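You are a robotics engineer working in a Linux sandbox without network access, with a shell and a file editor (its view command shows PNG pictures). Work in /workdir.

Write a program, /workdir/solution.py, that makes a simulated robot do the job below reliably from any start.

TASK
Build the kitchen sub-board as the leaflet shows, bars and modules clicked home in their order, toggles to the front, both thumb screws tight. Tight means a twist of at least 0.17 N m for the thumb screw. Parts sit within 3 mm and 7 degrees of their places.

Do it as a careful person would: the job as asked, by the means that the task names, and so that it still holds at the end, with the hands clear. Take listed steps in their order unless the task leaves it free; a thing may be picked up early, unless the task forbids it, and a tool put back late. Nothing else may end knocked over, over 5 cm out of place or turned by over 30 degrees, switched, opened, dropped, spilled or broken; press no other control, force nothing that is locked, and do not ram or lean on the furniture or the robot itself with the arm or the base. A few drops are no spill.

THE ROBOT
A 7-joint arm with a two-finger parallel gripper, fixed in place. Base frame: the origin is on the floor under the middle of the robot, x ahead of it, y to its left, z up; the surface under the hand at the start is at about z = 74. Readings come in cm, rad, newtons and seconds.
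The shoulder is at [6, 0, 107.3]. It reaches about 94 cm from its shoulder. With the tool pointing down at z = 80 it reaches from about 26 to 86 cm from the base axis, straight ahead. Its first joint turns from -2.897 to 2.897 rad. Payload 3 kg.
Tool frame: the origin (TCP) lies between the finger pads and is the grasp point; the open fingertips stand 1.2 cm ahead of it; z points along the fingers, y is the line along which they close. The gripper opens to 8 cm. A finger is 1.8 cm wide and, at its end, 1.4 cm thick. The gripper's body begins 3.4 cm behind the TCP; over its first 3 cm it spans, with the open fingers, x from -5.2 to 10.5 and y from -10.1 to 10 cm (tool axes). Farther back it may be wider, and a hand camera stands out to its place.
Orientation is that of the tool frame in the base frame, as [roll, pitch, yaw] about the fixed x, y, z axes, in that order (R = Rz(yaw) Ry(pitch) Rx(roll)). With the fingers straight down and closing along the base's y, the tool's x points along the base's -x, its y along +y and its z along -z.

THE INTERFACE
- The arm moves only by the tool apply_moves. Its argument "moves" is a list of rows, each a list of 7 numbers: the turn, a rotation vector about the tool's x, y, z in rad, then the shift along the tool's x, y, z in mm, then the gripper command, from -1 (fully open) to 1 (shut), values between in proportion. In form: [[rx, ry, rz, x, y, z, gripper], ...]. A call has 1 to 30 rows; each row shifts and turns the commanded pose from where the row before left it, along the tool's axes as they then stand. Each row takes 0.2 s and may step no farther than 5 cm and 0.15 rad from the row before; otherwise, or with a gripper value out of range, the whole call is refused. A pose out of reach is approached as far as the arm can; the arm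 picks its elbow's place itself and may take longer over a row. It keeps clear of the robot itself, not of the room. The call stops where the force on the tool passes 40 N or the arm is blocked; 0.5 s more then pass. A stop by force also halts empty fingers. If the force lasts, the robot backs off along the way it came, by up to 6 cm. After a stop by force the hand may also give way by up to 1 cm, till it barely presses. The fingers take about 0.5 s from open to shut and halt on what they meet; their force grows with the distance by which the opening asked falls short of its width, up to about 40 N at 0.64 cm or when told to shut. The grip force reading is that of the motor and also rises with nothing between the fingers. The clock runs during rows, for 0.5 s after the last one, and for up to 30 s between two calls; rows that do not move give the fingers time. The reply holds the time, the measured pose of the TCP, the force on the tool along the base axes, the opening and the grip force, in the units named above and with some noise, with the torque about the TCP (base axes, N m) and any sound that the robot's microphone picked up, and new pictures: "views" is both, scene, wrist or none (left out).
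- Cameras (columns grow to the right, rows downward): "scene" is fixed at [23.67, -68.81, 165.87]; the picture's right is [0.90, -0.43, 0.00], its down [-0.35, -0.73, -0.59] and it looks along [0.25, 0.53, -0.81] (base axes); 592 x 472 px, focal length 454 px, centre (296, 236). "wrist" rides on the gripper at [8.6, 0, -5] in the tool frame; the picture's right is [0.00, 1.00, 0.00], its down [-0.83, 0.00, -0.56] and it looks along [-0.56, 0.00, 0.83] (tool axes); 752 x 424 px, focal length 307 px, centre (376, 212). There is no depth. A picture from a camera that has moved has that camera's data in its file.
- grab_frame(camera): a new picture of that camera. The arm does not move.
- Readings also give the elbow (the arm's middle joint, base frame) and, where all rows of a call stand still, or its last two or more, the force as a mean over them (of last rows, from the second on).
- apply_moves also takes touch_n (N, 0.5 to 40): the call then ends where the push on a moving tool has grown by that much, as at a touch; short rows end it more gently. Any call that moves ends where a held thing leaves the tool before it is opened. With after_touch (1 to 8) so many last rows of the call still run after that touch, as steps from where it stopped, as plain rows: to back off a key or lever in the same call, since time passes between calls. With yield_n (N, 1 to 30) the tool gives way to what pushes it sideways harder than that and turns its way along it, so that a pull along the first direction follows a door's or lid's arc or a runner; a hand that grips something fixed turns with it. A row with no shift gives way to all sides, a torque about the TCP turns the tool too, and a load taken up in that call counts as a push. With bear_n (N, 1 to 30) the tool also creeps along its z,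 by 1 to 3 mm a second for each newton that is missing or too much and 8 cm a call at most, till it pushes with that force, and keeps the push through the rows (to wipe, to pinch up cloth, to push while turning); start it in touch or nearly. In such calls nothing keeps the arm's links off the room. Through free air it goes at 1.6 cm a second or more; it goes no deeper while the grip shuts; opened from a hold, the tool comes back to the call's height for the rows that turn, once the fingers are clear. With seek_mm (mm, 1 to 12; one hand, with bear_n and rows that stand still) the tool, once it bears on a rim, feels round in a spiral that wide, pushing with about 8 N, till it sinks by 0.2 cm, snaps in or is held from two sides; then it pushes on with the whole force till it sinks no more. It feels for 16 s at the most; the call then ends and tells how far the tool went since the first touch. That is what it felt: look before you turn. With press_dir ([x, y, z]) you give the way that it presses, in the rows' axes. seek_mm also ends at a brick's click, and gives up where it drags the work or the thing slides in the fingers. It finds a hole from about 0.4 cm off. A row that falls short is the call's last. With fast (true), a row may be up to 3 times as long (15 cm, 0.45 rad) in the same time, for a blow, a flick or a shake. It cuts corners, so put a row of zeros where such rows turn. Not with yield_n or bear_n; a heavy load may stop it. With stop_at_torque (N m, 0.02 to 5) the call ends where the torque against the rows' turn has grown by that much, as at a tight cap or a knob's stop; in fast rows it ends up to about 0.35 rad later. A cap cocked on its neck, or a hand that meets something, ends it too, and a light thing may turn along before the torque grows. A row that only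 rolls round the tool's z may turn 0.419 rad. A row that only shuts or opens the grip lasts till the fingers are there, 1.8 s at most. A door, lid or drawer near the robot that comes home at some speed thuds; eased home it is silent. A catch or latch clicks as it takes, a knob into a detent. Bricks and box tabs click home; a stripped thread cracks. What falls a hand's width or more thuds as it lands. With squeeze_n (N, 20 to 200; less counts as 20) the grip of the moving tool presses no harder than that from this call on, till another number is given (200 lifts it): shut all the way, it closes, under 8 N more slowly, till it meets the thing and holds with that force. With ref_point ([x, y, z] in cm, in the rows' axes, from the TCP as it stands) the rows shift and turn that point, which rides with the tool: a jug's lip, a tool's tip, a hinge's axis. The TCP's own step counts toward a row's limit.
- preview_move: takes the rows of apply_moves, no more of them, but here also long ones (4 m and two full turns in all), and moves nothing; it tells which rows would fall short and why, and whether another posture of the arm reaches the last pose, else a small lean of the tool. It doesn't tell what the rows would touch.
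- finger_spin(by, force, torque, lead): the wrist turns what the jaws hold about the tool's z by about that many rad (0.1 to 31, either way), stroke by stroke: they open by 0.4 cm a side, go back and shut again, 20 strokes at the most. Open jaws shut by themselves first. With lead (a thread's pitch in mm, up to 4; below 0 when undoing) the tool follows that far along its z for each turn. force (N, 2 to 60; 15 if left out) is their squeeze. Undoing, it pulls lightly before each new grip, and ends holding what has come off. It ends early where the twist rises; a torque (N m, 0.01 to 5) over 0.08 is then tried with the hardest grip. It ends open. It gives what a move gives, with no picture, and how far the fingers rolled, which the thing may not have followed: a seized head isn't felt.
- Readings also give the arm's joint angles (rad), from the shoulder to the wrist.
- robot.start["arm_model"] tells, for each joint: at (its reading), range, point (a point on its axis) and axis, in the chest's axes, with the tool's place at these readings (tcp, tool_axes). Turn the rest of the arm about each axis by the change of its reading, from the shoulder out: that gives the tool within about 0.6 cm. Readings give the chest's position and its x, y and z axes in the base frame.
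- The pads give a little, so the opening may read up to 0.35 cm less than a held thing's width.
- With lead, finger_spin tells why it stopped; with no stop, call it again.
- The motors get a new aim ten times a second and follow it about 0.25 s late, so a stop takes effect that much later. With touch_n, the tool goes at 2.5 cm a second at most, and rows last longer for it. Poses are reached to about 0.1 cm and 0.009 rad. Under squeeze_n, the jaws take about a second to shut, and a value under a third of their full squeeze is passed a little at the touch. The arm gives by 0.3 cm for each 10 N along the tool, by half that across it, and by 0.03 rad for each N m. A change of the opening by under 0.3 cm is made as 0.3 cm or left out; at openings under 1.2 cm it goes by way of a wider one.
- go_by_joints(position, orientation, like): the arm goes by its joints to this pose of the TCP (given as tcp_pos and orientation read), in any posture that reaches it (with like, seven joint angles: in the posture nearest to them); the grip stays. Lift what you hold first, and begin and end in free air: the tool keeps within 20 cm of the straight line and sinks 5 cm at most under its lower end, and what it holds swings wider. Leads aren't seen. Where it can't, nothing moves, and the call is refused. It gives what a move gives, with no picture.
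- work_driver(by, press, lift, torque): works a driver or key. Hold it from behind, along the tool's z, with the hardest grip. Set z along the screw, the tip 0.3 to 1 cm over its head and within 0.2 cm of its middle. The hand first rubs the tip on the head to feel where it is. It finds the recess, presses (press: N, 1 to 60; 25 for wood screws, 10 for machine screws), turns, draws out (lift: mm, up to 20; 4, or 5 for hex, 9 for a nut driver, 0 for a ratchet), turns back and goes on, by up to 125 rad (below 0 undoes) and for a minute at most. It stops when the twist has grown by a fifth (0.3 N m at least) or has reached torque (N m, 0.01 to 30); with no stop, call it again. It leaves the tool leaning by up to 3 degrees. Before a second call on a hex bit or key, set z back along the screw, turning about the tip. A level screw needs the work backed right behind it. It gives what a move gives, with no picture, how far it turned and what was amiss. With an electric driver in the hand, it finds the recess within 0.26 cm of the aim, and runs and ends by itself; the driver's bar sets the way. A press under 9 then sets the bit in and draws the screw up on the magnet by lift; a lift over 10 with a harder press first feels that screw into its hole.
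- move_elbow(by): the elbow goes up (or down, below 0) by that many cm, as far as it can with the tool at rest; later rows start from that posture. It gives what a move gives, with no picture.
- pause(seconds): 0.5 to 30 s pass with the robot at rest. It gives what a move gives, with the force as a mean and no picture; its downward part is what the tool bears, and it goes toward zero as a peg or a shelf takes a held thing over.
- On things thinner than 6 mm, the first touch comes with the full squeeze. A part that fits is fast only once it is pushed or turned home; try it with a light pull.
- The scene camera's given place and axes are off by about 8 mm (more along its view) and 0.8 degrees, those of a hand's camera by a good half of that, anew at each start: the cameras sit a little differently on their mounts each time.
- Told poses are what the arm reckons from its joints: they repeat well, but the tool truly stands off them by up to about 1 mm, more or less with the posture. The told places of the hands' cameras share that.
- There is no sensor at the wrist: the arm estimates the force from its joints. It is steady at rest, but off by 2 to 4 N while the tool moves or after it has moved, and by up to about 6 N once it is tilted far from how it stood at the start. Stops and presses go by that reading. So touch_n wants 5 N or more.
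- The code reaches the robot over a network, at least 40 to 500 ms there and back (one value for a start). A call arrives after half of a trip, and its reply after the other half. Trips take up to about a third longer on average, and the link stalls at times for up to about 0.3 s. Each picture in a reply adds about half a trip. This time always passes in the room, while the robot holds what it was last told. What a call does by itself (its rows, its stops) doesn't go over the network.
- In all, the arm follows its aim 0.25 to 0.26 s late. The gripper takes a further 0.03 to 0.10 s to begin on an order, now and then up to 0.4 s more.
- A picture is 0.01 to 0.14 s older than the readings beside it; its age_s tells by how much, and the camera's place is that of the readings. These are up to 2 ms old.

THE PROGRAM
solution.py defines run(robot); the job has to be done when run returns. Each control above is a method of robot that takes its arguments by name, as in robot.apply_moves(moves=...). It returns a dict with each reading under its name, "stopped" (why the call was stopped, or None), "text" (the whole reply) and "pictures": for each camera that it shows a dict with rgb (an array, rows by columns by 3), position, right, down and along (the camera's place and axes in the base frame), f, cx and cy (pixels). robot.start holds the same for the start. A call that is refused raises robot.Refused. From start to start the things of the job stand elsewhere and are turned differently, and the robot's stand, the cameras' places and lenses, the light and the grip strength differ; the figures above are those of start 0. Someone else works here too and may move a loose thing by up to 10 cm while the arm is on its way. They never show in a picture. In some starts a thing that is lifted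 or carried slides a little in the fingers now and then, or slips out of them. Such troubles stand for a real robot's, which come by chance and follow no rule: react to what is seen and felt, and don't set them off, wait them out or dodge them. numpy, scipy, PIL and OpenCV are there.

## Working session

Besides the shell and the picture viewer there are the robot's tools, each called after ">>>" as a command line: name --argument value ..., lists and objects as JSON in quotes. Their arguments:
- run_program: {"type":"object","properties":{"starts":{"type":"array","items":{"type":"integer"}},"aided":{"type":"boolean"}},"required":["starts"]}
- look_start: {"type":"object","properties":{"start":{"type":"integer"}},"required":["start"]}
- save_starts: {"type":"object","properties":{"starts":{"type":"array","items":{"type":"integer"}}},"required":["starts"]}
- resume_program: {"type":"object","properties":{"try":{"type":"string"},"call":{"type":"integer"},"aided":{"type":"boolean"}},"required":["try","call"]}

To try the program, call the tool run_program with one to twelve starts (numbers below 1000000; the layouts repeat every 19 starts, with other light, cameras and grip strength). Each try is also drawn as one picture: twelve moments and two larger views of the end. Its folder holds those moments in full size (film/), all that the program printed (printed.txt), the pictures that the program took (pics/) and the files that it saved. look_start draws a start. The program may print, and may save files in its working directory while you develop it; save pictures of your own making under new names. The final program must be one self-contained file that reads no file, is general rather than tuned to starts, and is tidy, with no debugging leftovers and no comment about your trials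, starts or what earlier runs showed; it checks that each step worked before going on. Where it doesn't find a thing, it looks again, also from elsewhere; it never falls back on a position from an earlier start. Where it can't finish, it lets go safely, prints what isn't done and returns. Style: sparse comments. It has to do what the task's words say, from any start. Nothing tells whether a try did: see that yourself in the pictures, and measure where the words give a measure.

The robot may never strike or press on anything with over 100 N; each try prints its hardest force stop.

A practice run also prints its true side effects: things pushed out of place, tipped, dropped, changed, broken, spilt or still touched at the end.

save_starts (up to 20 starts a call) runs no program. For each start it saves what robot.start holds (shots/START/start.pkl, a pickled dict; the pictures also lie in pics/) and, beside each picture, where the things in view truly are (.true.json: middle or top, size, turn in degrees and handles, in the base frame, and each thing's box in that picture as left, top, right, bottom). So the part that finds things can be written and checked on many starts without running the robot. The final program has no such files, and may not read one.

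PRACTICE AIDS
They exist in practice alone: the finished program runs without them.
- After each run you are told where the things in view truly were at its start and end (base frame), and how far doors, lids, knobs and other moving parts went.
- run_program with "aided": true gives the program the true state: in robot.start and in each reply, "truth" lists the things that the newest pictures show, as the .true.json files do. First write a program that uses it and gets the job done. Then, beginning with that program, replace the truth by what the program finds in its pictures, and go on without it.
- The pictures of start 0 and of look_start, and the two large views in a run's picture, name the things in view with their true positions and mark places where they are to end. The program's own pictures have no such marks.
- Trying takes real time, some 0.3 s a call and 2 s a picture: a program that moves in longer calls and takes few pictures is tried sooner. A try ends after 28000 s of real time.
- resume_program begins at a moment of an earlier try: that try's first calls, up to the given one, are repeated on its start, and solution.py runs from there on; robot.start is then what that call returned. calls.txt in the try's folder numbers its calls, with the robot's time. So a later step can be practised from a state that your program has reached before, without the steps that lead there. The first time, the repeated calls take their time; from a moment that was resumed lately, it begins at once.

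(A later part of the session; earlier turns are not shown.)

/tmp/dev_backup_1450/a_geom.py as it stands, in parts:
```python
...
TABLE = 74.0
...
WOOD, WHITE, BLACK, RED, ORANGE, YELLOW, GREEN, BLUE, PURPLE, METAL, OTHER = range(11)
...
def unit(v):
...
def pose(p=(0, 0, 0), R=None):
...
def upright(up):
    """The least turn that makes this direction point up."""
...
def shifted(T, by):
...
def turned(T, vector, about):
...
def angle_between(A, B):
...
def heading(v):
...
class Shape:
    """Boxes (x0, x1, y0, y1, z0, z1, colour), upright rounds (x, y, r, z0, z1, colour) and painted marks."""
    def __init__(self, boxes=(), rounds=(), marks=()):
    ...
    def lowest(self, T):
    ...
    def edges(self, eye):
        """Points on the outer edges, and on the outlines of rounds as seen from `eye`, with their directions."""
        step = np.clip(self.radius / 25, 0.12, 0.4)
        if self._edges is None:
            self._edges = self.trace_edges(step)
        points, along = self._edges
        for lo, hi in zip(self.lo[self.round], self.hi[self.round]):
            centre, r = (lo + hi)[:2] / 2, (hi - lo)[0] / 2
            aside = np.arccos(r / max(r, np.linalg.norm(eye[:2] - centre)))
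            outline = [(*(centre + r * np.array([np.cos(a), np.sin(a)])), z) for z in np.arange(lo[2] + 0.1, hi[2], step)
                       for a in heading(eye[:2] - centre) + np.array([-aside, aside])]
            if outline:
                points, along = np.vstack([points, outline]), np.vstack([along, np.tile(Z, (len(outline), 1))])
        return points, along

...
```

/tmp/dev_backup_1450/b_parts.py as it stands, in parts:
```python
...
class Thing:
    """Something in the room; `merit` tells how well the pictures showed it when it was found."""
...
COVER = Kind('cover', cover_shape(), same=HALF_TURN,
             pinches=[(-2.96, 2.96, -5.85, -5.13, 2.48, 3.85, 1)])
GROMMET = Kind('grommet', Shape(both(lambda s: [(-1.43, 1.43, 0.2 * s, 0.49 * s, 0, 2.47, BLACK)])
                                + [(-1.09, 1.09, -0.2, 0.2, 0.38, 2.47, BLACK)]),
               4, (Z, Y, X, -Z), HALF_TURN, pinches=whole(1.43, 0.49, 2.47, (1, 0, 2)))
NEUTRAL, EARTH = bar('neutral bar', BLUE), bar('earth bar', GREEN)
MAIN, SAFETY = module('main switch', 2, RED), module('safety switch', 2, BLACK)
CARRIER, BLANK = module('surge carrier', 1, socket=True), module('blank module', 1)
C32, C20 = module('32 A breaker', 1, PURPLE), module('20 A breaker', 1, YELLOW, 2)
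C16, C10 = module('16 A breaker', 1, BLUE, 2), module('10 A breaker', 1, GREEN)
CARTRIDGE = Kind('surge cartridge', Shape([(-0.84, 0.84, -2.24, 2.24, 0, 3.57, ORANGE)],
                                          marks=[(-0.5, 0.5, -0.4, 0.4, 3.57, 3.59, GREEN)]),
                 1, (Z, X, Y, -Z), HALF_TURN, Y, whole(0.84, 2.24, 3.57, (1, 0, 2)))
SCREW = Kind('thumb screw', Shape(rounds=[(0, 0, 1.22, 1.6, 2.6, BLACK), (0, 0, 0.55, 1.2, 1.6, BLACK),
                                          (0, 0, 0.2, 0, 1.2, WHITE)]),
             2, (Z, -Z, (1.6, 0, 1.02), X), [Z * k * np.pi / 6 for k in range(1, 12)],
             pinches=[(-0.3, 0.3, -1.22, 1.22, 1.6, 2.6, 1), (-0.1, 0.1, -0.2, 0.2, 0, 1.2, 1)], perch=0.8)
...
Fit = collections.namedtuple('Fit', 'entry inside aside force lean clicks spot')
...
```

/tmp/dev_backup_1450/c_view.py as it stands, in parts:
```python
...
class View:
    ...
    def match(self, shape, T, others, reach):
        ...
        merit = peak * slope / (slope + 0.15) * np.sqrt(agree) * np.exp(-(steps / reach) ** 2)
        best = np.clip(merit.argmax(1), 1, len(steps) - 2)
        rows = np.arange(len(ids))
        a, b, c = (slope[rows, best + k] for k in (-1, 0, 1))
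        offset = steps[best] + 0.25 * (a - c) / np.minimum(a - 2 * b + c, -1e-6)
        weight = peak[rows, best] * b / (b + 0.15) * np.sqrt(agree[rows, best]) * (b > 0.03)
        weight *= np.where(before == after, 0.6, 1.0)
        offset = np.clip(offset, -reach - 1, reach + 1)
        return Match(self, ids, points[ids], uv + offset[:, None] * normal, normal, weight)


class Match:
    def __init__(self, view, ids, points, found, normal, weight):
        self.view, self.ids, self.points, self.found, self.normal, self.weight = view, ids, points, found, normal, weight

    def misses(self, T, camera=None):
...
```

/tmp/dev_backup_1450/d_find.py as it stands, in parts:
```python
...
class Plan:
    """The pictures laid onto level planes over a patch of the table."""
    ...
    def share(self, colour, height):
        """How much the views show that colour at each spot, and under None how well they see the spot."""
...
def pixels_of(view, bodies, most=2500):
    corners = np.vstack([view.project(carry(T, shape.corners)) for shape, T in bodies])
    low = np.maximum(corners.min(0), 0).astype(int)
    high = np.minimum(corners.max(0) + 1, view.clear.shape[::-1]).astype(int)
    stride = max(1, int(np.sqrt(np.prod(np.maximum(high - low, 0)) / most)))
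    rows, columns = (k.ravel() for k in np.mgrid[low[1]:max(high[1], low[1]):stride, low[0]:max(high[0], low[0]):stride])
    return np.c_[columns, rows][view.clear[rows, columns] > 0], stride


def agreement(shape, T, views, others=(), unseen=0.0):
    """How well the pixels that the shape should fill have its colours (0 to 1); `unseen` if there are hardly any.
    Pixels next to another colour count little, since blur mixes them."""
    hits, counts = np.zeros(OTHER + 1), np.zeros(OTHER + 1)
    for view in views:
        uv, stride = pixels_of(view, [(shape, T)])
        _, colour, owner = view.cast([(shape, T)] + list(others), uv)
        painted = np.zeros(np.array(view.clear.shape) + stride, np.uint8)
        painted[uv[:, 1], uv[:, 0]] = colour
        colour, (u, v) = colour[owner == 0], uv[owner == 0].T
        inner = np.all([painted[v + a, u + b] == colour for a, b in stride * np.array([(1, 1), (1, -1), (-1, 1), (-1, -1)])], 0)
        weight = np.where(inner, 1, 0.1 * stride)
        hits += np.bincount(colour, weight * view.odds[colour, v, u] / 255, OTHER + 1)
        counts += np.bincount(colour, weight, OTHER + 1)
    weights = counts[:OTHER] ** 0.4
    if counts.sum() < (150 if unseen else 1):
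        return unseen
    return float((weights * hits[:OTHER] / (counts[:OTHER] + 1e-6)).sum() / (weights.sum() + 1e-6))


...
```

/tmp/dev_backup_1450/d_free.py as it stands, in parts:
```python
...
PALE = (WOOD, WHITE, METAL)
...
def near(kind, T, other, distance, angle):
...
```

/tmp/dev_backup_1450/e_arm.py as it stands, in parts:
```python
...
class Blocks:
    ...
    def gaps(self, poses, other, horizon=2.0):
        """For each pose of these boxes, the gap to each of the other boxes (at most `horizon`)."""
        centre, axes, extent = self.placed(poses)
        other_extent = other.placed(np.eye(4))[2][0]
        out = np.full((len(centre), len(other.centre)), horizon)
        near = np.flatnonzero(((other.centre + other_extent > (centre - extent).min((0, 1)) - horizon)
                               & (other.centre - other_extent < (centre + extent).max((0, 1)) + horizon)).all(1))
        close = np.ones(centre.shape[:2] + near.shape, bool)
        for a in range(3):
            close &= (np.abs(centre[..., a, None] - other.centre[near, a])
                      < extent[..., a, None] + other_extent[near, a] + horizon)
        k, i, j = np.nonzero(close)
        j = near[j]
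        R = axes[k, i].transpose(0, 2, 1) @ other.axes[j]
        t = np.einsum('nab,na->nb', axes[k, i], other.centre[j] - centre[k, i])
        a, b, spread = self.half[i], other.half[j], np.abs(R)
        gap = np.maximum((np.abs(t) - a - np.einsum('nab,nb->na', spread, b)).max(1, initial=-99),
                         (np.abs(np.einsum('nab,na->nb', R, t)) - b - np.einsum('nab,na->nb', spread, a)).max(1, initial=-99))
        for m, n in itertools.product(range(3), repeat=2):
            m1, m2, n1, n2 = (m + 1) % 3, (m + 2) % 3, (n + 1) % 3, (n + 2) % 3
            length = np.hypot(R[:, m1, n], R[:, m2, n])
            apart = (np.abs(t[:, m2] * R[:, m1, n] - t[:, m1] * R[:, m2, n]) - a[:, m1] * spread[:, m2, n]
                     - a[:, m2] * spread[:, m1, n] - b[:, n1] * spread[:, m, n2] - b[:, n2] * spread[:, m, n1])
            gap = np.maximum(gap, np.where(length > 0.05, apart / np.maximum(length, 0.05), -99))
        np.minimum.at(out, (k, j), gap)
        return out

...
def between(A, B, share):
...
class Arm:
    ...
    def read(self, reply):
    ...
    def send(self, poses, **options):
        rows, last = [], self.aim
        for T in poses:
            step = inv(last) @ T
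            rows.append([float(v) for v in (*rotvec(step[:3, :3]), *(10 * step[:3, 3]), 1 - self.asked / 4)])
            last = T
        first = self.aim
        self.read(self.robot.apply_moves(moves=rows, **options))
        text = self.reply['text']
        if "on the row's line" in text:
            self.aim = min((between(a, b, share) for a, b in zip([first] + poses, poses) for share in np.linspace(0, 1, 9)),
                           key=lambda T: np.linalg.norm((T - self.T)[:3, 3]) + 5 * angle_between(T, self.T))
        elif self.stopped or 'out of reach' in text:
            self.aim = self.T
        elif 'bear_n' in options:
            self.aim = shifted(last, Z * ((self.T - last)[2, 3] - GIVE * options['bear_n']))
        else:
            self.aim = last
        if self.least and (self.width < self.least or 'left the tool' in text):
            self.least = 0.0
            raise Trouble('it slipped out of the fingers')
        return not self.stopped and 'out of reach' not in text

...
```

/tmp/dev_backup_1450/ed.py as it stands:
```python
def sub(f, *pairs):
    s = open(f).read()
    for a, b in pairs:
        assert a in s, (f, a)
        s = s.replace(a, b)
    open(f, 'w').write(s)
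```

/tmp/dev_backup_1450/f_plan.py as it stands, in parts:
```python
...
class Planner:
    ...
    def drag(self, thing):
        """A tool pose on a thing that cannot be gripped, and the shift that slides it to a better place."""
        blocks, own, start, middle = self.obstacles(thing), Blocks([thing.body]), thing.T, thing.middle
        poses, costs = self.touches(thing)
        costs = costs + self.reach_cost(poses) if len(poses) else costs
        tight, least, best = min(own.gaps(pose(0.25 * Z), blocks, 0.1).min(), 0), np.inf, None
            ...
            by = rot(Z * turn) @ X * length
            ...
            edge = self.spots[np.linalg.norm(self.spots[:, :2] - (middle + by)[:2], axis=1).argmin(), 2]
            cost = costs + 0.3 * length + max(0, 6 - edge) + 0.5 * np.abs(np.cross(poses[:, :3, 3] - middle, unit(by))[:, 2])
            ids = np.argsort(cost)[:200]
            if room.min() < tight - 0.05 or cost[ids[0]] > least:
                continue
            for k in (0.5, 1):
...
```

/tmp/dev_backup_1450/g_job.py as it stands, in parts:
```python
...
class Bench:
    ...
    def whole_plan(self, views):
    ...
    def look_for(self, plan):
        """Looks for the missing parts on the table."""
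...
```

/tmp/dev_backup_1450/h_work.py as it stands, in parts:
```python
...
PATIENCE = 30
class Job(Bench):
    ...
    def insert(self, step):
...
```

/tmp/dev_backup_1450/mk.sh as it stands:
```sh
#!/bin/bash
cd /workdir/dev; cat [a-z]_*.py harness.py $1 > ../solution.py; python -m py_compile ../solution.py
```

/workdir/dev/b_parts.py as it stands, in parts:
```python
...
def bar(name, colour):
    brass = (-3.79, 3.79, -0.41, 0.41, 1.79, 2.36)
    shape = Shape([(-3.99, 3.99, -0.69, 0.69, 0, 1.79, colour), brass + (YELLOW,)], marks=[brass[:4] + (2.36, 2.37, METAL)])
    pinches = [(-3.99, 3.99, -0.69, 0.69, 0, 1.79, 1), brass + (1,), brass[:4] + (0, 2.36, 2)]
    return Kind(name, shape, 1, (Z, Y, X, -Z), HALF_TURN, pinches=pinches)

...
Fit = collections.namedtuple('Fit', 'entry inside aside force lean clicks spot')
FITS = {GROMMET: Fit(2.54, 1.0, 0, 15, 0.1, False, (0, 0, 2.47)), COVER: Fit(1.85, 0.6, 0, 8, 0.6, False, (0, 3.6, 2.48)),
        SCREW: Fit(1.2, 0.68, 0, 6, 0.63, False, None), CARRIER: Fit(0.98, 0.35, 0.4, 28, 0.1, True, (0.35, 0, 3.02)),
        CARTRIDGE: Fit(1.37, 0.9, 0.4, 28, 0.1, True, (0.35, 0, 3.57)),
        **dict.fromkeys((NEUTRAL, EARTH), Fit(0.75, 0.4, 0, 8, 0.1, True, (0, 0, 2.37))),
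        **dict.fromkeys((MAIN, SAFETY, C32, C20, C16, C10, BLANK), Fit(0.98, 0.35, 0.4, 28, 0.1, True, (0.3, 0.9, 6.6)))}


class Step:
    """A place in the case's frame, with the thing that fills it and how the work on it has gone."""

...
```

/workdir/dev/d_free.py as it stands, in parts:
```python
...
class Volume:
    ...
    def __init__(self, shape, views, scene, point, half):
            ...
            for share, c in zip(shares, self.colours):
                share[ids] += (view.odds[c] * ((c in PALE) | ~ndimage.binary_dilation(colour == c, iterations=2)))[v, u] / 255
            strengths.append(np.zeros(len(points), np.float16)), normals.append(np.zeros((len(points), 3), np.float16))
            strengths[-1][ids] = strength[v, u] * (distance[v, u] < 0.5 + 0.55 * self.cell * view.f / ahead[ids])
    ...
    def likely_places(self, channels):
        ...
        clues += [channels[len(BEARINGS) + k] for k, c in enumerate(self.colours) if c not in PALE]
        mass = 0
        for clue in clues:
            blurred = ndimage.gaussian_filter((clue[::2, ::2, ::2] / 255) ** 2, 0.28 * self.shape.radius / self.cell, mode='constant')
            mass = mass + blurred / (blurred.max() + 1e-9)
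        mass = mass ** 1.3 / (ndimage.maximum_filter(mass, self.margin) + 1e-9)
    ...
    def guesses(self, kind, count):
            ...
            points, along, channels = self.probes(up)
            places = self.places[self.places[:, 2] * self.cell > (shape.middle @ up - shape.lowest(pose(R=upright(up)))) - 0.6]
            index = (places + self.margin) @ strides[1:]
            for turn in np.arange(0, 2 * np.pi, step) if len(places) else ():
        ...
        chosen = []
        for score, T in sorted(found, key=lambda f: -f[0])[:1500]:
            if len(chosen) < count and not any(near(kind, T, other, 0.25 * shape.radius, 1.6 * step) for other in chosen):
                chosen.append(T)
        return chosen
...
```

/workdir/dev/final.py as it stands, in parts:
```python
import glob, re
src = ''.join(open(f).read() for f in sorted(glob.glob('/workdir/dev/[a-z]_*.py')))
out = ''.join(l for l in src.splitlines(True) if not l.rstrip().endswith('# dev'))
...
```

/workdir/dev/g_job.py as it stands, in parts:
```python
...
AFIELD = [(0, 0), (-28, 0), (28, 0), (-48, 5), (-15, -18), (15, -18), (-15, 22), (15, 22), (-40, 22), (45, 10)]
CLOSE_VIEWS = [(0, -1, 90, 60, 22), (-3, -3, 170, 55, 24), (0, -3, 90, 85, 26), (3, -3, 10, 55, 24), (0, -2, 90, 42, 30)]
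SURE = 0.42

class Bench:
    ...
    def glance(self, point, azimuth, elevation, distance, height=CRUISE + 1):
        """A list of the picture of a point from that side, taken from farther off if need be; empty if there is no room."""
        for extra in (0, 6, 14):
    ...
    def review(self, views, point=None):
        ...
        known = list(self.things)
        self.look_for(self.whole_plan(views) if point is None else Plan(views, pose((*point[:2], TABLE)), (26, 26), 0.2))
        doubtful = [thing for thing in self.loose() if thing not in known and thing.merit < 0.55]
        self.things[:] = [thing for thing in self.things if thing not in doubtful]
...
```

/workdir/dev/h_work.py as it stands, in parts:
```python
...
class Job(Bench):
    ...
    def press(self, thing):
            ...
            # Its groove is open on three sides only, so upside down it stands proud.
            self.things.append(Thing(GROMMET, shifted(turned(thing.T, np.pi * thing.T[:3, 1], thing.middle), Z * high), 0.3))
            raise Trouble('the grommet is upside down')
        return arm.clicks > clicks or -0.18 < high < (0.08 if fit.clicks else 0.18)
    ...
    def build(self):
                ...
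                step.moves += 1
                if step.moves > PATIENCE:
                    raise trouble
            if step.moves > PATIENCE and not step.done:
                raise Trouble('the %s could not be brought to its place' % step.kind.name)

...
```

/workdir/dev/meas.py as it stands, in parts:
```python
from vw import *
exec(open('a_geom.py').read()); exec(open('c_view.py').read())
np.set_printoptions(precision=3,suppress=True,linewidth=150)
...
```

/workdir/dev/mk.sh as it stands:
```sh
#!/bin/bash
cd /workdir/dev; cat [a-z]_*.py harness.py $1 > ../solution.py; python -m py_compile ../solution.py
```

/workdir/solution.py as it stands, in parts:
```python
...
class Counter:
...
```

```bash
cd /workdir/dev; cat > /tmp/e1.py <<'E'
import sys; sys.path.insert(0, '/workdir/dev')
from ed import sub
sub('a_geom.py', ("""            outline = [(*(centre + r * np.array([np.cos(a), np.sin(a)])), z) for z in np.arange(lo[2] + 0.1, hi[2], step)
                       for a in heading(eye[:2] - centre) + np.array([-aside, aside])]
""", """            outline = [(*(centre + r * np.array([np.cos(a), np.sin(a)])), z)
                       for z in np.arange(lo[2] + 0.1, hi[2], step)
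                       for a in heading(eye[:2] - centre) + np.array([-aside, aside])]
"""))
sub('b_parts.py', ("""    shape = Shape([(-3.99, 3.99, -0.69, 0.69, 0, 1.79, colour), brass + (YELLOW,)], marks=[brass[:4] + (2.36, 2.37, METAL)])
    pinches = [(-3.99, 3.99, -0.69, 0.69, 0, 1.79, 1), brass + (1,), brass[:4] + (0, 2.36, 2)]
""", """    foot = (-3.99, 3.99, -0.69, 0.69, 0, 1.79)
    shape = Shape([foot + (colour,), brass + (YELLOW,)], marks=[brass[:4] + (2.36, 2.37, METAL)])
    pinches = [foot + (1,), brass + (1,), brass[:4] + (0, 2.36, 2)]
"""), ("""FITS = {GROMMET: Fit(2.54, 1.0, 0, 15, 0.1, False, (0, 0, 2.47)), COVER: Fit(1.85, 0.6, 0, 8, 0.6, False, (0, 3.6, 2.48)),
        SCREW: Fit(1.2, 0.68, 0, 6, 0.63, False, None), CARRIER: Fit(0.98, 0.35, 0.4, 28, 0.1, True, (0.35, 0, 3.02)),
        CARTRIDGE: Fit(1.37, 0.9, 0.4, 28, 0.1, True, (0.35, 0, 3.57)),
        **dict.fromkeys((NEUTRAL, EARTH), Fit(0.75, 0.4, 0, 8, 0.1, True, (0, 0, 2.37))),
        **dict.fromkeys((MAIN, SAFETY, C32, C20, C16, C10, BLANK), Fit(0.98, 0.35, 0.4, 28, 0.1, True, (0.3, 0.9, 6.6)))}
""", """FITS = {
    GROMMET: Fit(2.54, 1.0, 0, 15, 0.1, False, (0, 0, 2.47)),
    **dict.fromkeys((NEUTRAL, EARTH), Fit(0.75, 0.4, 0, 8, 0.1, True, (0, 0, 2.37))),
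    **dict.fromkeys((MAIN, SAFETY, C32, C20, C16, C10, BLANK), Fit(0.98, 0.35, 0.4, 28, 0.1, True, (0.3, 0.9, 6.6))),
    CARRIER: Fit(0.98, 0.35, 0.4, 28, 0.1, True, (0.35, 0, 3.02)),
    CARTRIDGE: Fit(1.37, 0.9, 0.4, 28, 0.1, True, (0.35, 0, 3.57)),
    COVER: Fit(1.85, 0.6, 0, 8, 0.6, False, (0, 3.6, 2.48)),
    SCREW: Fit(1.2, 0.68, 0, 6, 0.63, False, None)}
"""))
sub('c_view.py', ("""        self.view, self.ids, self.points, self.found, self.normal, self.weight = view, ids, points, found, normal, weight
""", """        self.view, self.points, self.found, self.normal, self.weight = view, points, found, normal, weight
"""), ("def __init__(self, view, ids, points, found, normal, weight):", "def __init__(self, view, points, found, normal, weight):"),
 ("return Match(self, ids, points[ids],", "return Match(self, points[ids],"))
sub('d_find.py', ("""    rows, columns = (k.ravel() for k in np.mgrid[low[1]:max(high[1], low[1]):stride, low[0]:max(high[0], low[0]):stride])
""", """    high = np.maximum(high, low)
    rows, columns = (k.ravel() for k in np.mgrid[low[1]:high[1]:stride, low[0]:high[0]:stride])
"""), ("""        inner = np.all([painted[v + a, u + b] == colour for a, b in stride * np.array([(1, 1), (1, -1), (-1, 1), (-1, -1)])], 0)
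""", """        inner = np.all([painted[v + a, u + b] == colour for a, b in itertools.product((-stride, stride), repeat=2)], 0)
"""))
sub('d_free.py', ("""                share[ids] += (view.odds[c] * ((c in PALE) | ~ndimage.binary_dilation(colour == c, iterations=2)))[v, u] / 255
""", """                new = (c in PALE) | ~ndimage.binary_dilation(colour == c, iterations=2)
                share[ids] += (view.odds[c] * new)[v, u] / 255
"""), ("""        mass = 0
        for clue in clues:
            blurred = ndimage.gaussian_filter((clue[::2, ::2, ::2] / 255) ** 2, 0.28 * self.shape.radius / self.cell, mode='constant')
""", """        mass, blur = 0, 0.28 * self.shape.radius / self.cell
        for clue in clues:
            blurred = ndimage.gaussian_filter((clue[::2, ::2, ::2] / 255) ** 2, blur, mode='constant')
"""), ("""            places = self.places[self.places[:, 2] * self.cell > (shape.middle @ up - shape.lowest(pose(R=upright(up)))) - 0.6]
""", """            height = shape.middle @ up - shape.lowest(pose(R=upright(up)))
            places = self.places[self.places[:, 2] * self.cell > height - 0.6]
"""), ("""        for score, T in sorted(found, key=lambda f: -f[0])[:1500]:
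            if len(chosen) < count and not any(near(kind, T, other, 0.25 * shape.radius, 1.6 * step) for other in chosen):
""", """        for _, T in sorted(found, key=lambda f: -f[0])[:1500]:
            if len(chosen) < count and not any(near(kind, T, S, 0.25 * shape.radius, 1.6 * step) for S in chosen):
"""))
sub('e_arm.py', ("""        gap = np.maximum((np.abs(t) - a - np.einsum('nab,nb->na', spread, b)).max(1, initial=-99),
                         (np.abs(np.einsum('nab,na->nb', R, t)) - b - np.einsum('nab,na->nb', spread, a)).max(1, initial=-99))
""", """        ours = np.abs(t) - a - np.einsum('nab,nb->na', spread, b)
        theirs = np.abs(np.einsum('nab,na->nb', R, t)) - b - np.einsum('nab,na->nb', spread, a)
        gap = np.maximum(ours, theirs).max(1, initial=-99)
"""), ("""            self.aim = min((between(a, b, share) for a, b in zip([first] + poses, poses) for share in np.linspace(0, 1, 9)),
                           key=lambda T: np.linalg.norm((T - self.T)[:3, 3]) + 5 * angle_between(T, self.T))
""", """            way = (between(a, b, share) for a, b in zip([first] + poses, poses) for share in np.linspace(0, 1, 9))
            self.aim = min(way, key=lambda T: np.linalg.norm((T - self.T)[:3, 3]) + 5 * angle_between(T, self.T))
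"""))
sub('f_plan.py', ("""            cost = costs + 0.3 * length + max(0, 6 - edge) + 0.5 * np.abs(np.cross(poses[:, :3, 3] - middle, unit(by))[:, 2])
""", """            lever = np.abs(np.cross(poses[:, :3, 3] - middle, unit(by))[:, 2])
            cost = costs + 0.3 * length + max(0, 6 - edge) + 0.5 * lever
"""))
sub('g_job.py', ("""(0, -3, 90, 85, 26), (3, -3, 10, 55, 24), (0, -2, 90, 42, 30)]""", """(0, -3, 90, 85, 26), (3, -3, 10, 55, 24),
               (0, -2, 90, 42, 30)]"""),
 ('''"""A list of the picture of a point from that side, taken from farther off if need be; empty if there is no room."""''',
  '''"""A picture of a point from that side, from farther off if need be, in a list; empty if there is no room."""'''),
 ("""        self.look_for(self.whole_plan(views) if point is None else Plan(views, pose((*point[:2], TABLE)), (26, 26), 0.2))
""", """        plan = self.whole_plan(views) if point is None else Plan(views, pose((*point[:2], TABLE)), (26, 26), 0.2)
        self.look_for(plan)
"""))
sub('h_work.py', ("""            self.things.append(Thing(GROMMET, shifted(turned(thing.T, np.pi * thing.T[:3, 1], thing.middle), Z * high), 0.3))
""", """            flipped = turned(thing.T, np.pi * thing.T[:3, 1], thing.middle)
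            self.things.append(Thing(GROMMET, shifted(flipped, Z * high), 0.3))
"""), ("""                if step.moves > PATIENCE:
                    raise trouble
""", """                if step.moves > PATIENCE:
                    raise trouble
                print('Looking again (%s): %s.' % (step.kind.name, trouble))
"""))
E
python /tmp/e1.py; grep -nE '^.{121,}$' [a-z]_*.py | grep -v '# dev$' | cut -c1-175; grep -n '\.ids' [a-z]_*.py
cat > lint.py <<'E'
import ast, collections, re
src = open('/workdir/solution.py').read(); tree = ast.parse(src)
words = collections.Counter(re.findall(r'[A-Za-z_]\w*', src))
for n in ast.walk(tree):
    if isinstance(n, (ast.FunctionDef, ast.ClassDef)) and words[n.name] < 2: print('unused def', n.name)
    if isinstance(n, ast.FunctionDef):
        st = {x.id for x in ast.walk(n) if isinstance(x, ast.Name) and isinstance(x.ctx, ast.Store)} | {a.arg for a in n.args.args}
        ld = {x.id for x in ast.walk(n) if isinstance(x, ast.Name) and isinstance(x.ctx, ast.Load)}
        for k in st - ld - {'_', 'self'}: print('unused local', n.name, k)
for n in tree.body:
    if isinstance(n, ast.Assign):
        for x in ast.walk(n.targets[0]):
            if isinstance(x, ast.Name) and words[x.id] < 2: print('unused global', x.id)
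stores = {x.attr for x in ast.walk(tree) if isinstance(x, ast.Attribute) and isinstance(x.ctx, ast.Store)}
loads = {x.attr for x in ast.walk(tree) if isinstance(x, ast.Attribute) and isinstance(x.ctx, ast.Load)}
print('attrs never read', stores - loads)
import builtins, symtable
def walk(t):
    for s in t.get_symbols():
        if s.is_global() and s.is_referenced() and s.get_name() not in top and not hasattr(builtins, s.get_name()): print('undefined', t.get_name(), s.get_name())
    for c in t.get_children(): walk(c)
T = symtable.symtable(src, 's', 'exec'); top = {s.get_name() for s in T.get_symbols() if s.is_assigned() or s.is_imported() or s.is_namespace()}
walk(T)
E
python final.py; python lint.py
```

```text
2319 lines; longest 120
unused def run
attrs never read set()
```

```bash
cd /workdir/dev; ./mk.sh x4.py; cat x4.py; tail -5 ../solution.py
```

```text
    ROBOT = Counter(robot); t = time.time()
    try: main(ROBOT)
    except Exception: note(traceback.format_exc()); print(traceback.format_exc()[-200:])
    import resource
    note('real %.0fs cpu %.0fs %d MB' % (time.time() - t, time.process_time(), resource.getrusage(0).ru_maxrss // 1024))
```

>>> run_program --starts '[69,70,72,75,83]'

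```text
start 69: the program ran to its end; ended at 3018 s after 1179 calls; force stops 0; side effects: none; picture: runs/032_start69/film.png
truly, at the start (base frame, cm): cable grommet middle [57.6, 16.7, 75.2], turned -167.0 degrees; cable grommet middle [60.0, 24.3, 75.2], turned -37.0 degrees; cable grommet middle [65.6, 16.6, 75.2], turned -2.0 degrees; cable grommet middle [78.5, 13.9, 75.2], turned -2.0 degrees; board cover middle [84.5, 38.9, 75.9], turned -59.0 degrees; ten amp breaker middle [40.2, 66.2, 77.7], turned -55.0 degrees; twenty amp breaker middle [36.1, 71.9, 77.7], turned -55.0 degrees; sixteen amp breaker middle [36.4, 78.6, 77.7], turned -45.0 degrees; thirty-two amp breaker middle [32.0, 81.4, 77.7], turned -38.0 degrees; blank module middle [25.6, 80.8, 77.3], turned -46.0 degrees; sixteen amp breaker middle [21.7, 83.5, 77.7], turned -58.0 degrees; twenty amp breaker middle [32.1, 42.4, 77.7], turned -17.0 degrees; main switch module middle [26.6, 47.3, 77.7], turned -39.0 degrees; safety switch module middle [18.5, 72.0, 77.7], turned -6.0 degrees; surge arrester carrier middle [7.6, 83.3, 74.9], turned 18.0 degrees; surge cartridge middle [18.5, 52.5, 74.9], turned 72.0 degrees
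truly, at the end (base frame, cm): cable grommet middle [46.6, 38.8, 76.9], turned -45.0 degrees; cable grommet middle [38.8, 46.6, 76.9], turned 135.0 degrees; board cover middle [48.5, 48.4, 80.1], turned -45.0 degrees; ten amp breaker middle [54.2, 42.7, 79.6], turned -45.0 degrees; twenty amp breaker middle [51.6, 45.3, 79.6], turned -45.0 degrees; sixteen amp breaker middle [50.3, 46.5, 79.6], turned -45.0 degrees; thirty-two amp breaker middle [47.8, 49.1, 79.6], turned -45.0 degrees; blank module middle [55.4, 41.4, 79.2], turned -45.0 degrees; sixteen amp breaker middle [52.9, 44.0, 79.6], turned -45.0 degrees; twenty amp breaker middle [49.1, 47.8, 79.6], turned -45.0 degrees; main switch module middle [42.1, 54.8, 79.6], turned -45.0 degrees; safety switch module middle [44.6, 52.3, 79.6], turned -45.0 degrees; surge cartridge middle [46.5, 50.3, 80.7], turned -45.0 degrees; thumb screw middle [61.3, 44.3, 80.8], turned 136.0 degrees; thumb screw middle [35.6, 52.5, 80.8], turned -138.0 degrees; leaflet middle [63.6, 74.3, 87.3], turned -43.0 degrees
Looking again (grommet): the grommet does not go in.
Looking again (earth bar): it slipped out of the fingers.
Looking again (surge carrier): the surge carrier is not where it was.
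Looking again (surge carrier): it slipped out of the fingers.
Looking again (surge carrier): it slipped out of the fingers.
Looking again (surge carrier): it slipped out of the fingers.
Looking again (16 A breaker): it slipped out of the fingers.
Looking again (blank module): it slipped out of the fingers.
The sub-board is built.
1179 real 1439s cpu 253s 745 MB

start 70: the program ran to its end; ended at 1671 s after 696 calls; force stops 0; side effects: none; picture: runs/032_start70/film.png
truly, at the start (base frame, cm): cable grommet middle [42.3, -10.8, 75.2], turned -147.0 degrees; cable grommet middle [47.1, -17.0, 75.2], turned 78.0 degrees; cable grommet middle [34.1, 0.8, 75.2], turned -95.0 degrees; cable grommet middle [35.9, -40.9, 75.2], turned -108.0 degrees; board cover middle [70.9, -28.7, 75.9], turned -9.0 degrees; ten amp breaker middle [61.7, 17.9, 77.7], turned -86.0 degrees; twenty amp breaker middle [57.4, 25.2, 77.7], turned -97.0 degrees; sixteen amp breaker middle [57.3, 29.2, 77.7], turned -88.0 degrees; thirty-two amp breaker middle [55.7, 38.9, 77.7], turned -77.0 degrees; blank module middle [71.1, 37.1, 74.9], turned -87.0 degrees; sixteen amp breaker middle [71.1, 45.0, 77.7], turned -82.0 degrees; twenty amp breaker middle [49.4, 19.2, 77.7], turned -92.0 degrees; main switch module middle [41.0, 25.0, 77.7], turned -89.0 degrees; safety switch module middle [45.4, 34.6, 77.7], turned -95.0 degrees; surge arrester carrier middle [38.0, 51.7, 74.9], turned -1.0 degrees; surge cartridge middle [45.7, 46.0, 74.9], turned 124.0 degrees
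truly, at the end (base frame, cm): cable grommet middle [45.3, 5.5, 76.9], turned 90.0 degrees; cable grommet middle [45.4, -5.5, 76.9], turned 90.0 degrees; cable grommet middle [61.7, -5.5, 76.9], turned 90.0 degrees; board cover middle [53.5, 0.1, 80.1], turned 90.0 degrees; ten amp breaker middle [53.5, -8.1, 79.6], turned -90.0 degrees; twenty amp breaker middle [53.5, -4.5, 79.6], turned -90.0 degrees; sixteen amp breaker middle [53.5, -2.7, 79.6], turned -90.0 degrees; thirty-two amp breaker middle [53.5, 0.9, 79.6], turned -90.0 degrees; blank module middle [53.5, -9.9, 79.2], turned -90.0 degrees; sixteen amp breaker middle [53.5, -6.3, 79.6], turned -90.0 degrees; twenty amp breaker middle [53.5, -0.9, 79.6], turned -90.0 degrees; main switch module middle [53.5, 9.0, 79.6], turned -90.0 degrees; safety switch module middle [53.5, 5.4, 79.6], turned -90.0 degrees; surge cartridge middle [53.5, 2.7, 80.7], turned -90.0 degrees; thumb screw middle [59.7, -12.0, 80.8], turned 53.0 degrees; thumb screw middle [47.3, 12.0, 80.8], turned 155.0 degrees
The sub-board is built.
696 real 936s cpu 102s 436 MB

start 72: the program ran to its end; ended at 2877 s after 800 calls; force stops 4, the hardest at 40 N; side effects: none; picture: runs/032_start72/film.png
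truly, at the start (base frame, cm): cable grommet middle [42.3, 25.0, 75.2], turned -97.0 degrees; cable grommet middle [51.0, 15.5, 75.2], turned -108.0 degrees; cable grommet middle [60.6, 5.9, 75.2], turned 12.0 degrees; cable grommet middle [67.6, 1.9, 75.2], turned -55.0 degrees; board cover middle [76.9, 16.3, 75.9], turned 128.0 degrees; ten amp breaker middle [53.6, 58.8, 77.7], turned -25.0 degrees; twenty amp breaker middle [30.2, 53.6, 77.7], turned -51.0 degrees; sixteen amp breaker middle [49.0, 65.2, 77.7], turned -55.0 degrees; thirty-two amp breaker middle [43.3, 65.3, 77.7], turned -46.0 degrees; blank module middle [20.9, 73.5, 74.9], turned 71.0 degrees; sixteen amp breaker middle [35.1, 64.2, 77.7], turned -60.0 degrees; twenty amp breaker middle [38.9, 54.5, 77.7], turned -43.0 degrees; main switch module middle [28.6, 39.5, 77.7], turned -48.0 degrees; safety switch module middle [24.8, 57.2, 77.7], turned -38.0 degrees; surge arrester carrier middle [15.6, 61.4, 74.9], turned -135.0 degrees; surge cartridge middle [28.8, 67.2, 74.9], turned -44.0 degrees
truly, at the end (base frame, cm): cable grommet middle [42.3, 36.0, 76.9], turned -45.0 degrees; cable grommet middle [50.1, 28.2, 76.9], turned -45.0 degrees; cable grommet middle [61.7, 39.7, 76.9], turned 135.0 degrees; cable grommet middle [53.8, 47.5, 76.9], turned 135.0 degrees; board cover middle [76.9, 16.3, 75.9], turned 128.0 degrees; ten amp breaker middle [53.6, 58.8, 77.7], turned -25.0 degrees; twenty amp breaker middle [30.2, 53.6, 77.7], turned -51.0 degrees; sixteen amp breaker middle [49.0, 65.2, 77.7], turned -55.0 degrees; thirty-two amp breaker middle [43.3, 65.3, 77.7], turned -46.0 degrees; blank module middle [20.9, 73.5, 74.9], turned 71.0 degrees; sixteen amp breaker middle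 [35.1, 64.2, 77.7], turned -60.0 degrees; twenty amp breaker middle [38.9, 54.5, 77.7], turned -43.0 degrees; main switch module middle [28.6, 39.5, 77.7], turned -48.0 degrees; safety switch module middle [24.8, 57.2, 77.7], turned -38.0 degrees; surge arrester carrier middle [15.6, 61.4, 74.9], turned -135.0 degrees; surge cartridge middle [28.8, 67.2, 74.9], turned -44.0 degrees
Looking again (grommet): the grommet has slid in the fingers.
Looking again (earth bar): it slipped out of the fingers.
Stopped: the earth bar could not be brought to its place.
Not done: earth bar, main switch, safety switch, surge carrier, surge cartridge, 32 A breaker, 20 A breaker, 16 A breaker, 20 A breaker, 16 A breaker, 10 A breaker, blank module, cover, thumb screw, thumb screw.
800 real 3376s cpu 2475s 687 MB

start 75: the program ran to its end; ended at 2162 s after 805 calls; force stops 1, the hardest at 40 N; side effects: none; picture: runs/032_start75/film.png
truly, at the start (base frame, cm): cable grommet middle [37.6, 19.1, 75.2], turned -122.0 degrees; cable grommet middle [60.6, -1.1, 75.2], turned 40.0 degrees; cable grommet middle [36.5, 12.3, 75.2], turned 147.0 degrees; cable grommet middle [39.8, 6.9, 75.2], turned -77.0 degrees; board cover middle [72.9, 7.5, 75.9], turned 130.0 degrees; ten amp breaker middle [39.7, 50.3, 77.7], turned -60.0 degrees; twenty amp breaker middle [35.4, 53.6, 77.7], turned -39.0 degrees; sixteen amp breaker middle [31.1, 55.6, 77.7], turned -51.0 degrees; thirty-two amp breaker middle [22.5, 57.6, 77.7], turned -48.0 degrees; blank module middle [36.5, 71.1, 74.9], turned 89.0 degrees; sixteen amp breaker middle [21.1, 73.9, 77.7], turned -63.0 degrees; twenty amp breaker middle [22.7, 37.6, 77.7], turned -85.0 degrees; main switch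 module middle [21.0, 48.0, 77.7], turned -62.0 degrees; safety switch module middle [12.4, 52.2, 77.7], turned -17.0 degrees; surge arrester carrier middle [19.5, 27.5, 74.9], turned -126.0 degrees; surge cartridge middle [9.6, 71.9, 74.9], turned 7.0 degrees
truly, at the end (base frame, cm): cable grommet middle [35.3, 28.9, 76.9], turned -45.0 degrees; cable grommet middle [43.0, 21.1, 76.9], turned 135.0 degrees; board cover middle [44.9, 30.8, 80.1], turned -45.0 degrees; ten amp breaker middle [50.6, 25.0, 79.6], turned -45.0 degrees; twenty amp breaker middle [48.1, 27.6, 79.6], turned -45.0 degrees; sixteen amp breaker middle [46.8, 28.9, 79.6], turned -45.0 degrees; thirty-two amp breaker middle [44.3, 31.4, 79.6], turned -45.0 degrees; blank module middle [51.9, 23.8, 79.2], turned -45.0 degrees; sixteen amp breaker middle [49.4, 26.3, 79.6], turned -45.0 degrees; twenty amp breaker middle [45.5, 30.1, 79.6], turned -45.0 degrees; main switch module middle [38.5, 37.1, 79.6], turned -45.0 degrees; safety switch module middle [41.1, 34.6, 79.6], turned -45.0 degrees; surge cartridge middle [43.0, 32.6, 80.7], turned -45.0 degrees; thumb screw middle [32.0, 34.9, 80.8], turned -96.0 degrees; thumb screw middle [57.8, 26.7, 80.8], turned 173.0 degrees; leaflet middle [66.7, 50.0, 87.3], turned -39.0 degrees
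Looking again (surge carrier): it slipped out of the fingers.
Looking again (surge carrier): it slipped out of the fingers.
Looking again (surge carrier): it slipped out of the fingers.
Looking again (20 A breaker): it slipped out of the fingers.
The sub-board is built.
805 real 1078s cpu 123s 578 MB

start 83: the program ran to its end; ended at 2140 s after 772 calls; force stops 1, the hardest at 40 N; side effects: none; picture: runs/032_start83/film.png
truly, at the start (base frame, cm): cable grommet middle [27.3, 26.0, 75.2], turned -145.0 degrees; cable grommet middle [50.2, 1.0, 75.2], turned 107.0 degrees; cable grommet middle [32.5, 17.7, 75.2], turned -157.0 degrees; cable grommet middle [59.0, -3.0, 75.2], turned 173.0 degrees; board cover middle [72.6, 11.0, 75.9], turned 139.0 degrees; ten amp breaker middle [29.3, 56.6, 77.7], turned -66.0 degrees; twenty amp breaker middle [40.6, 59.0, 77.7], turned -47.0 degrees; sixteen amp breaker middle [20.8, 60.7, 77.7], turned -37.0 degrees; thirty-two amp breaker middle [36.1, 66.5, 77.7], turned -30.0 degrees; blank module middle [19.3, 70.5, 74.9], turned -119.0 degrees; sixteen amp breaker middle [4.6, 67.3, 77.7], turned -22.0 degrees; twenty amp breaker middle [19.1, 47.0, 77.7], turned -37.0 degrees; main switch module middle [14.2, 52.5, 77.7], turned -65.0 degrees; safety switch module middle [9.5, 60.6, 77.7], turned -73.0 degrees; surge arrester carrier middle [16.1, 35.7, 74.9], turned -165.0 degrees; surge cartridge middle [8.4, 44.3, 74.9], turned -105.0 degrees
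truly, at the end (base frame, cm): cable grommet middle [28.2, 36.0, 76.9], turned -45.0 degrees; cable grommet middle [36.0, 28.2, 76.9], turned 135.0 degrees; cable grommet middle [47.5, 39.7, 76.9], turned 135.0 degrees; board cover middle [37.8, 37.9, 80.1], turned 135.0 degrees; ten amp breaker middle [43.6, 32.1, 79.6], turned -45.0 degrees; twenty amp breaker middle [41.0, 34.7, 79.6], turned -45.0 degrees; sixteen amp breaker middle [39.7, 35.9, 79.6], turned -45.0 degrees; thirty-two amp breaker middle [37.2, 38.5, 79.6], turned -45.0 degrees; blank module middle [44.8, 30.8, 79.2], turned -45.0 degrees; sixteen amp breaker middle [42.3, 33.4, 79.6], turned -45.0 degrees; twenty amp breaker middle [38.5, 37.2, 79.6], turned -45.0 degrees; main switch module middle [31.5, 44.2, 79.6], turned -45.0 degrees; safety switch module middle [34.0, 41.7, 79.6], turned -45.0 degrees; surge cartridge middle [35.9, 39.7, 80.7], turned -45.0 degrees; thumb screw middle [50.7, 33.7, 80.8], turned -37.0 degrees; thumb screw middle [25.0, 41.9, 80.8], turned -133.0 degrees
Looking again (grommet): it slipped out of the fingers.
Looking again (neutral bar): the neutral bar does not come with the fingers.
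Looking again (16 A breaker): it slipped out of the fingers.
The sub-board is built.
772 real 1085s cpu 138s 625 MB
```

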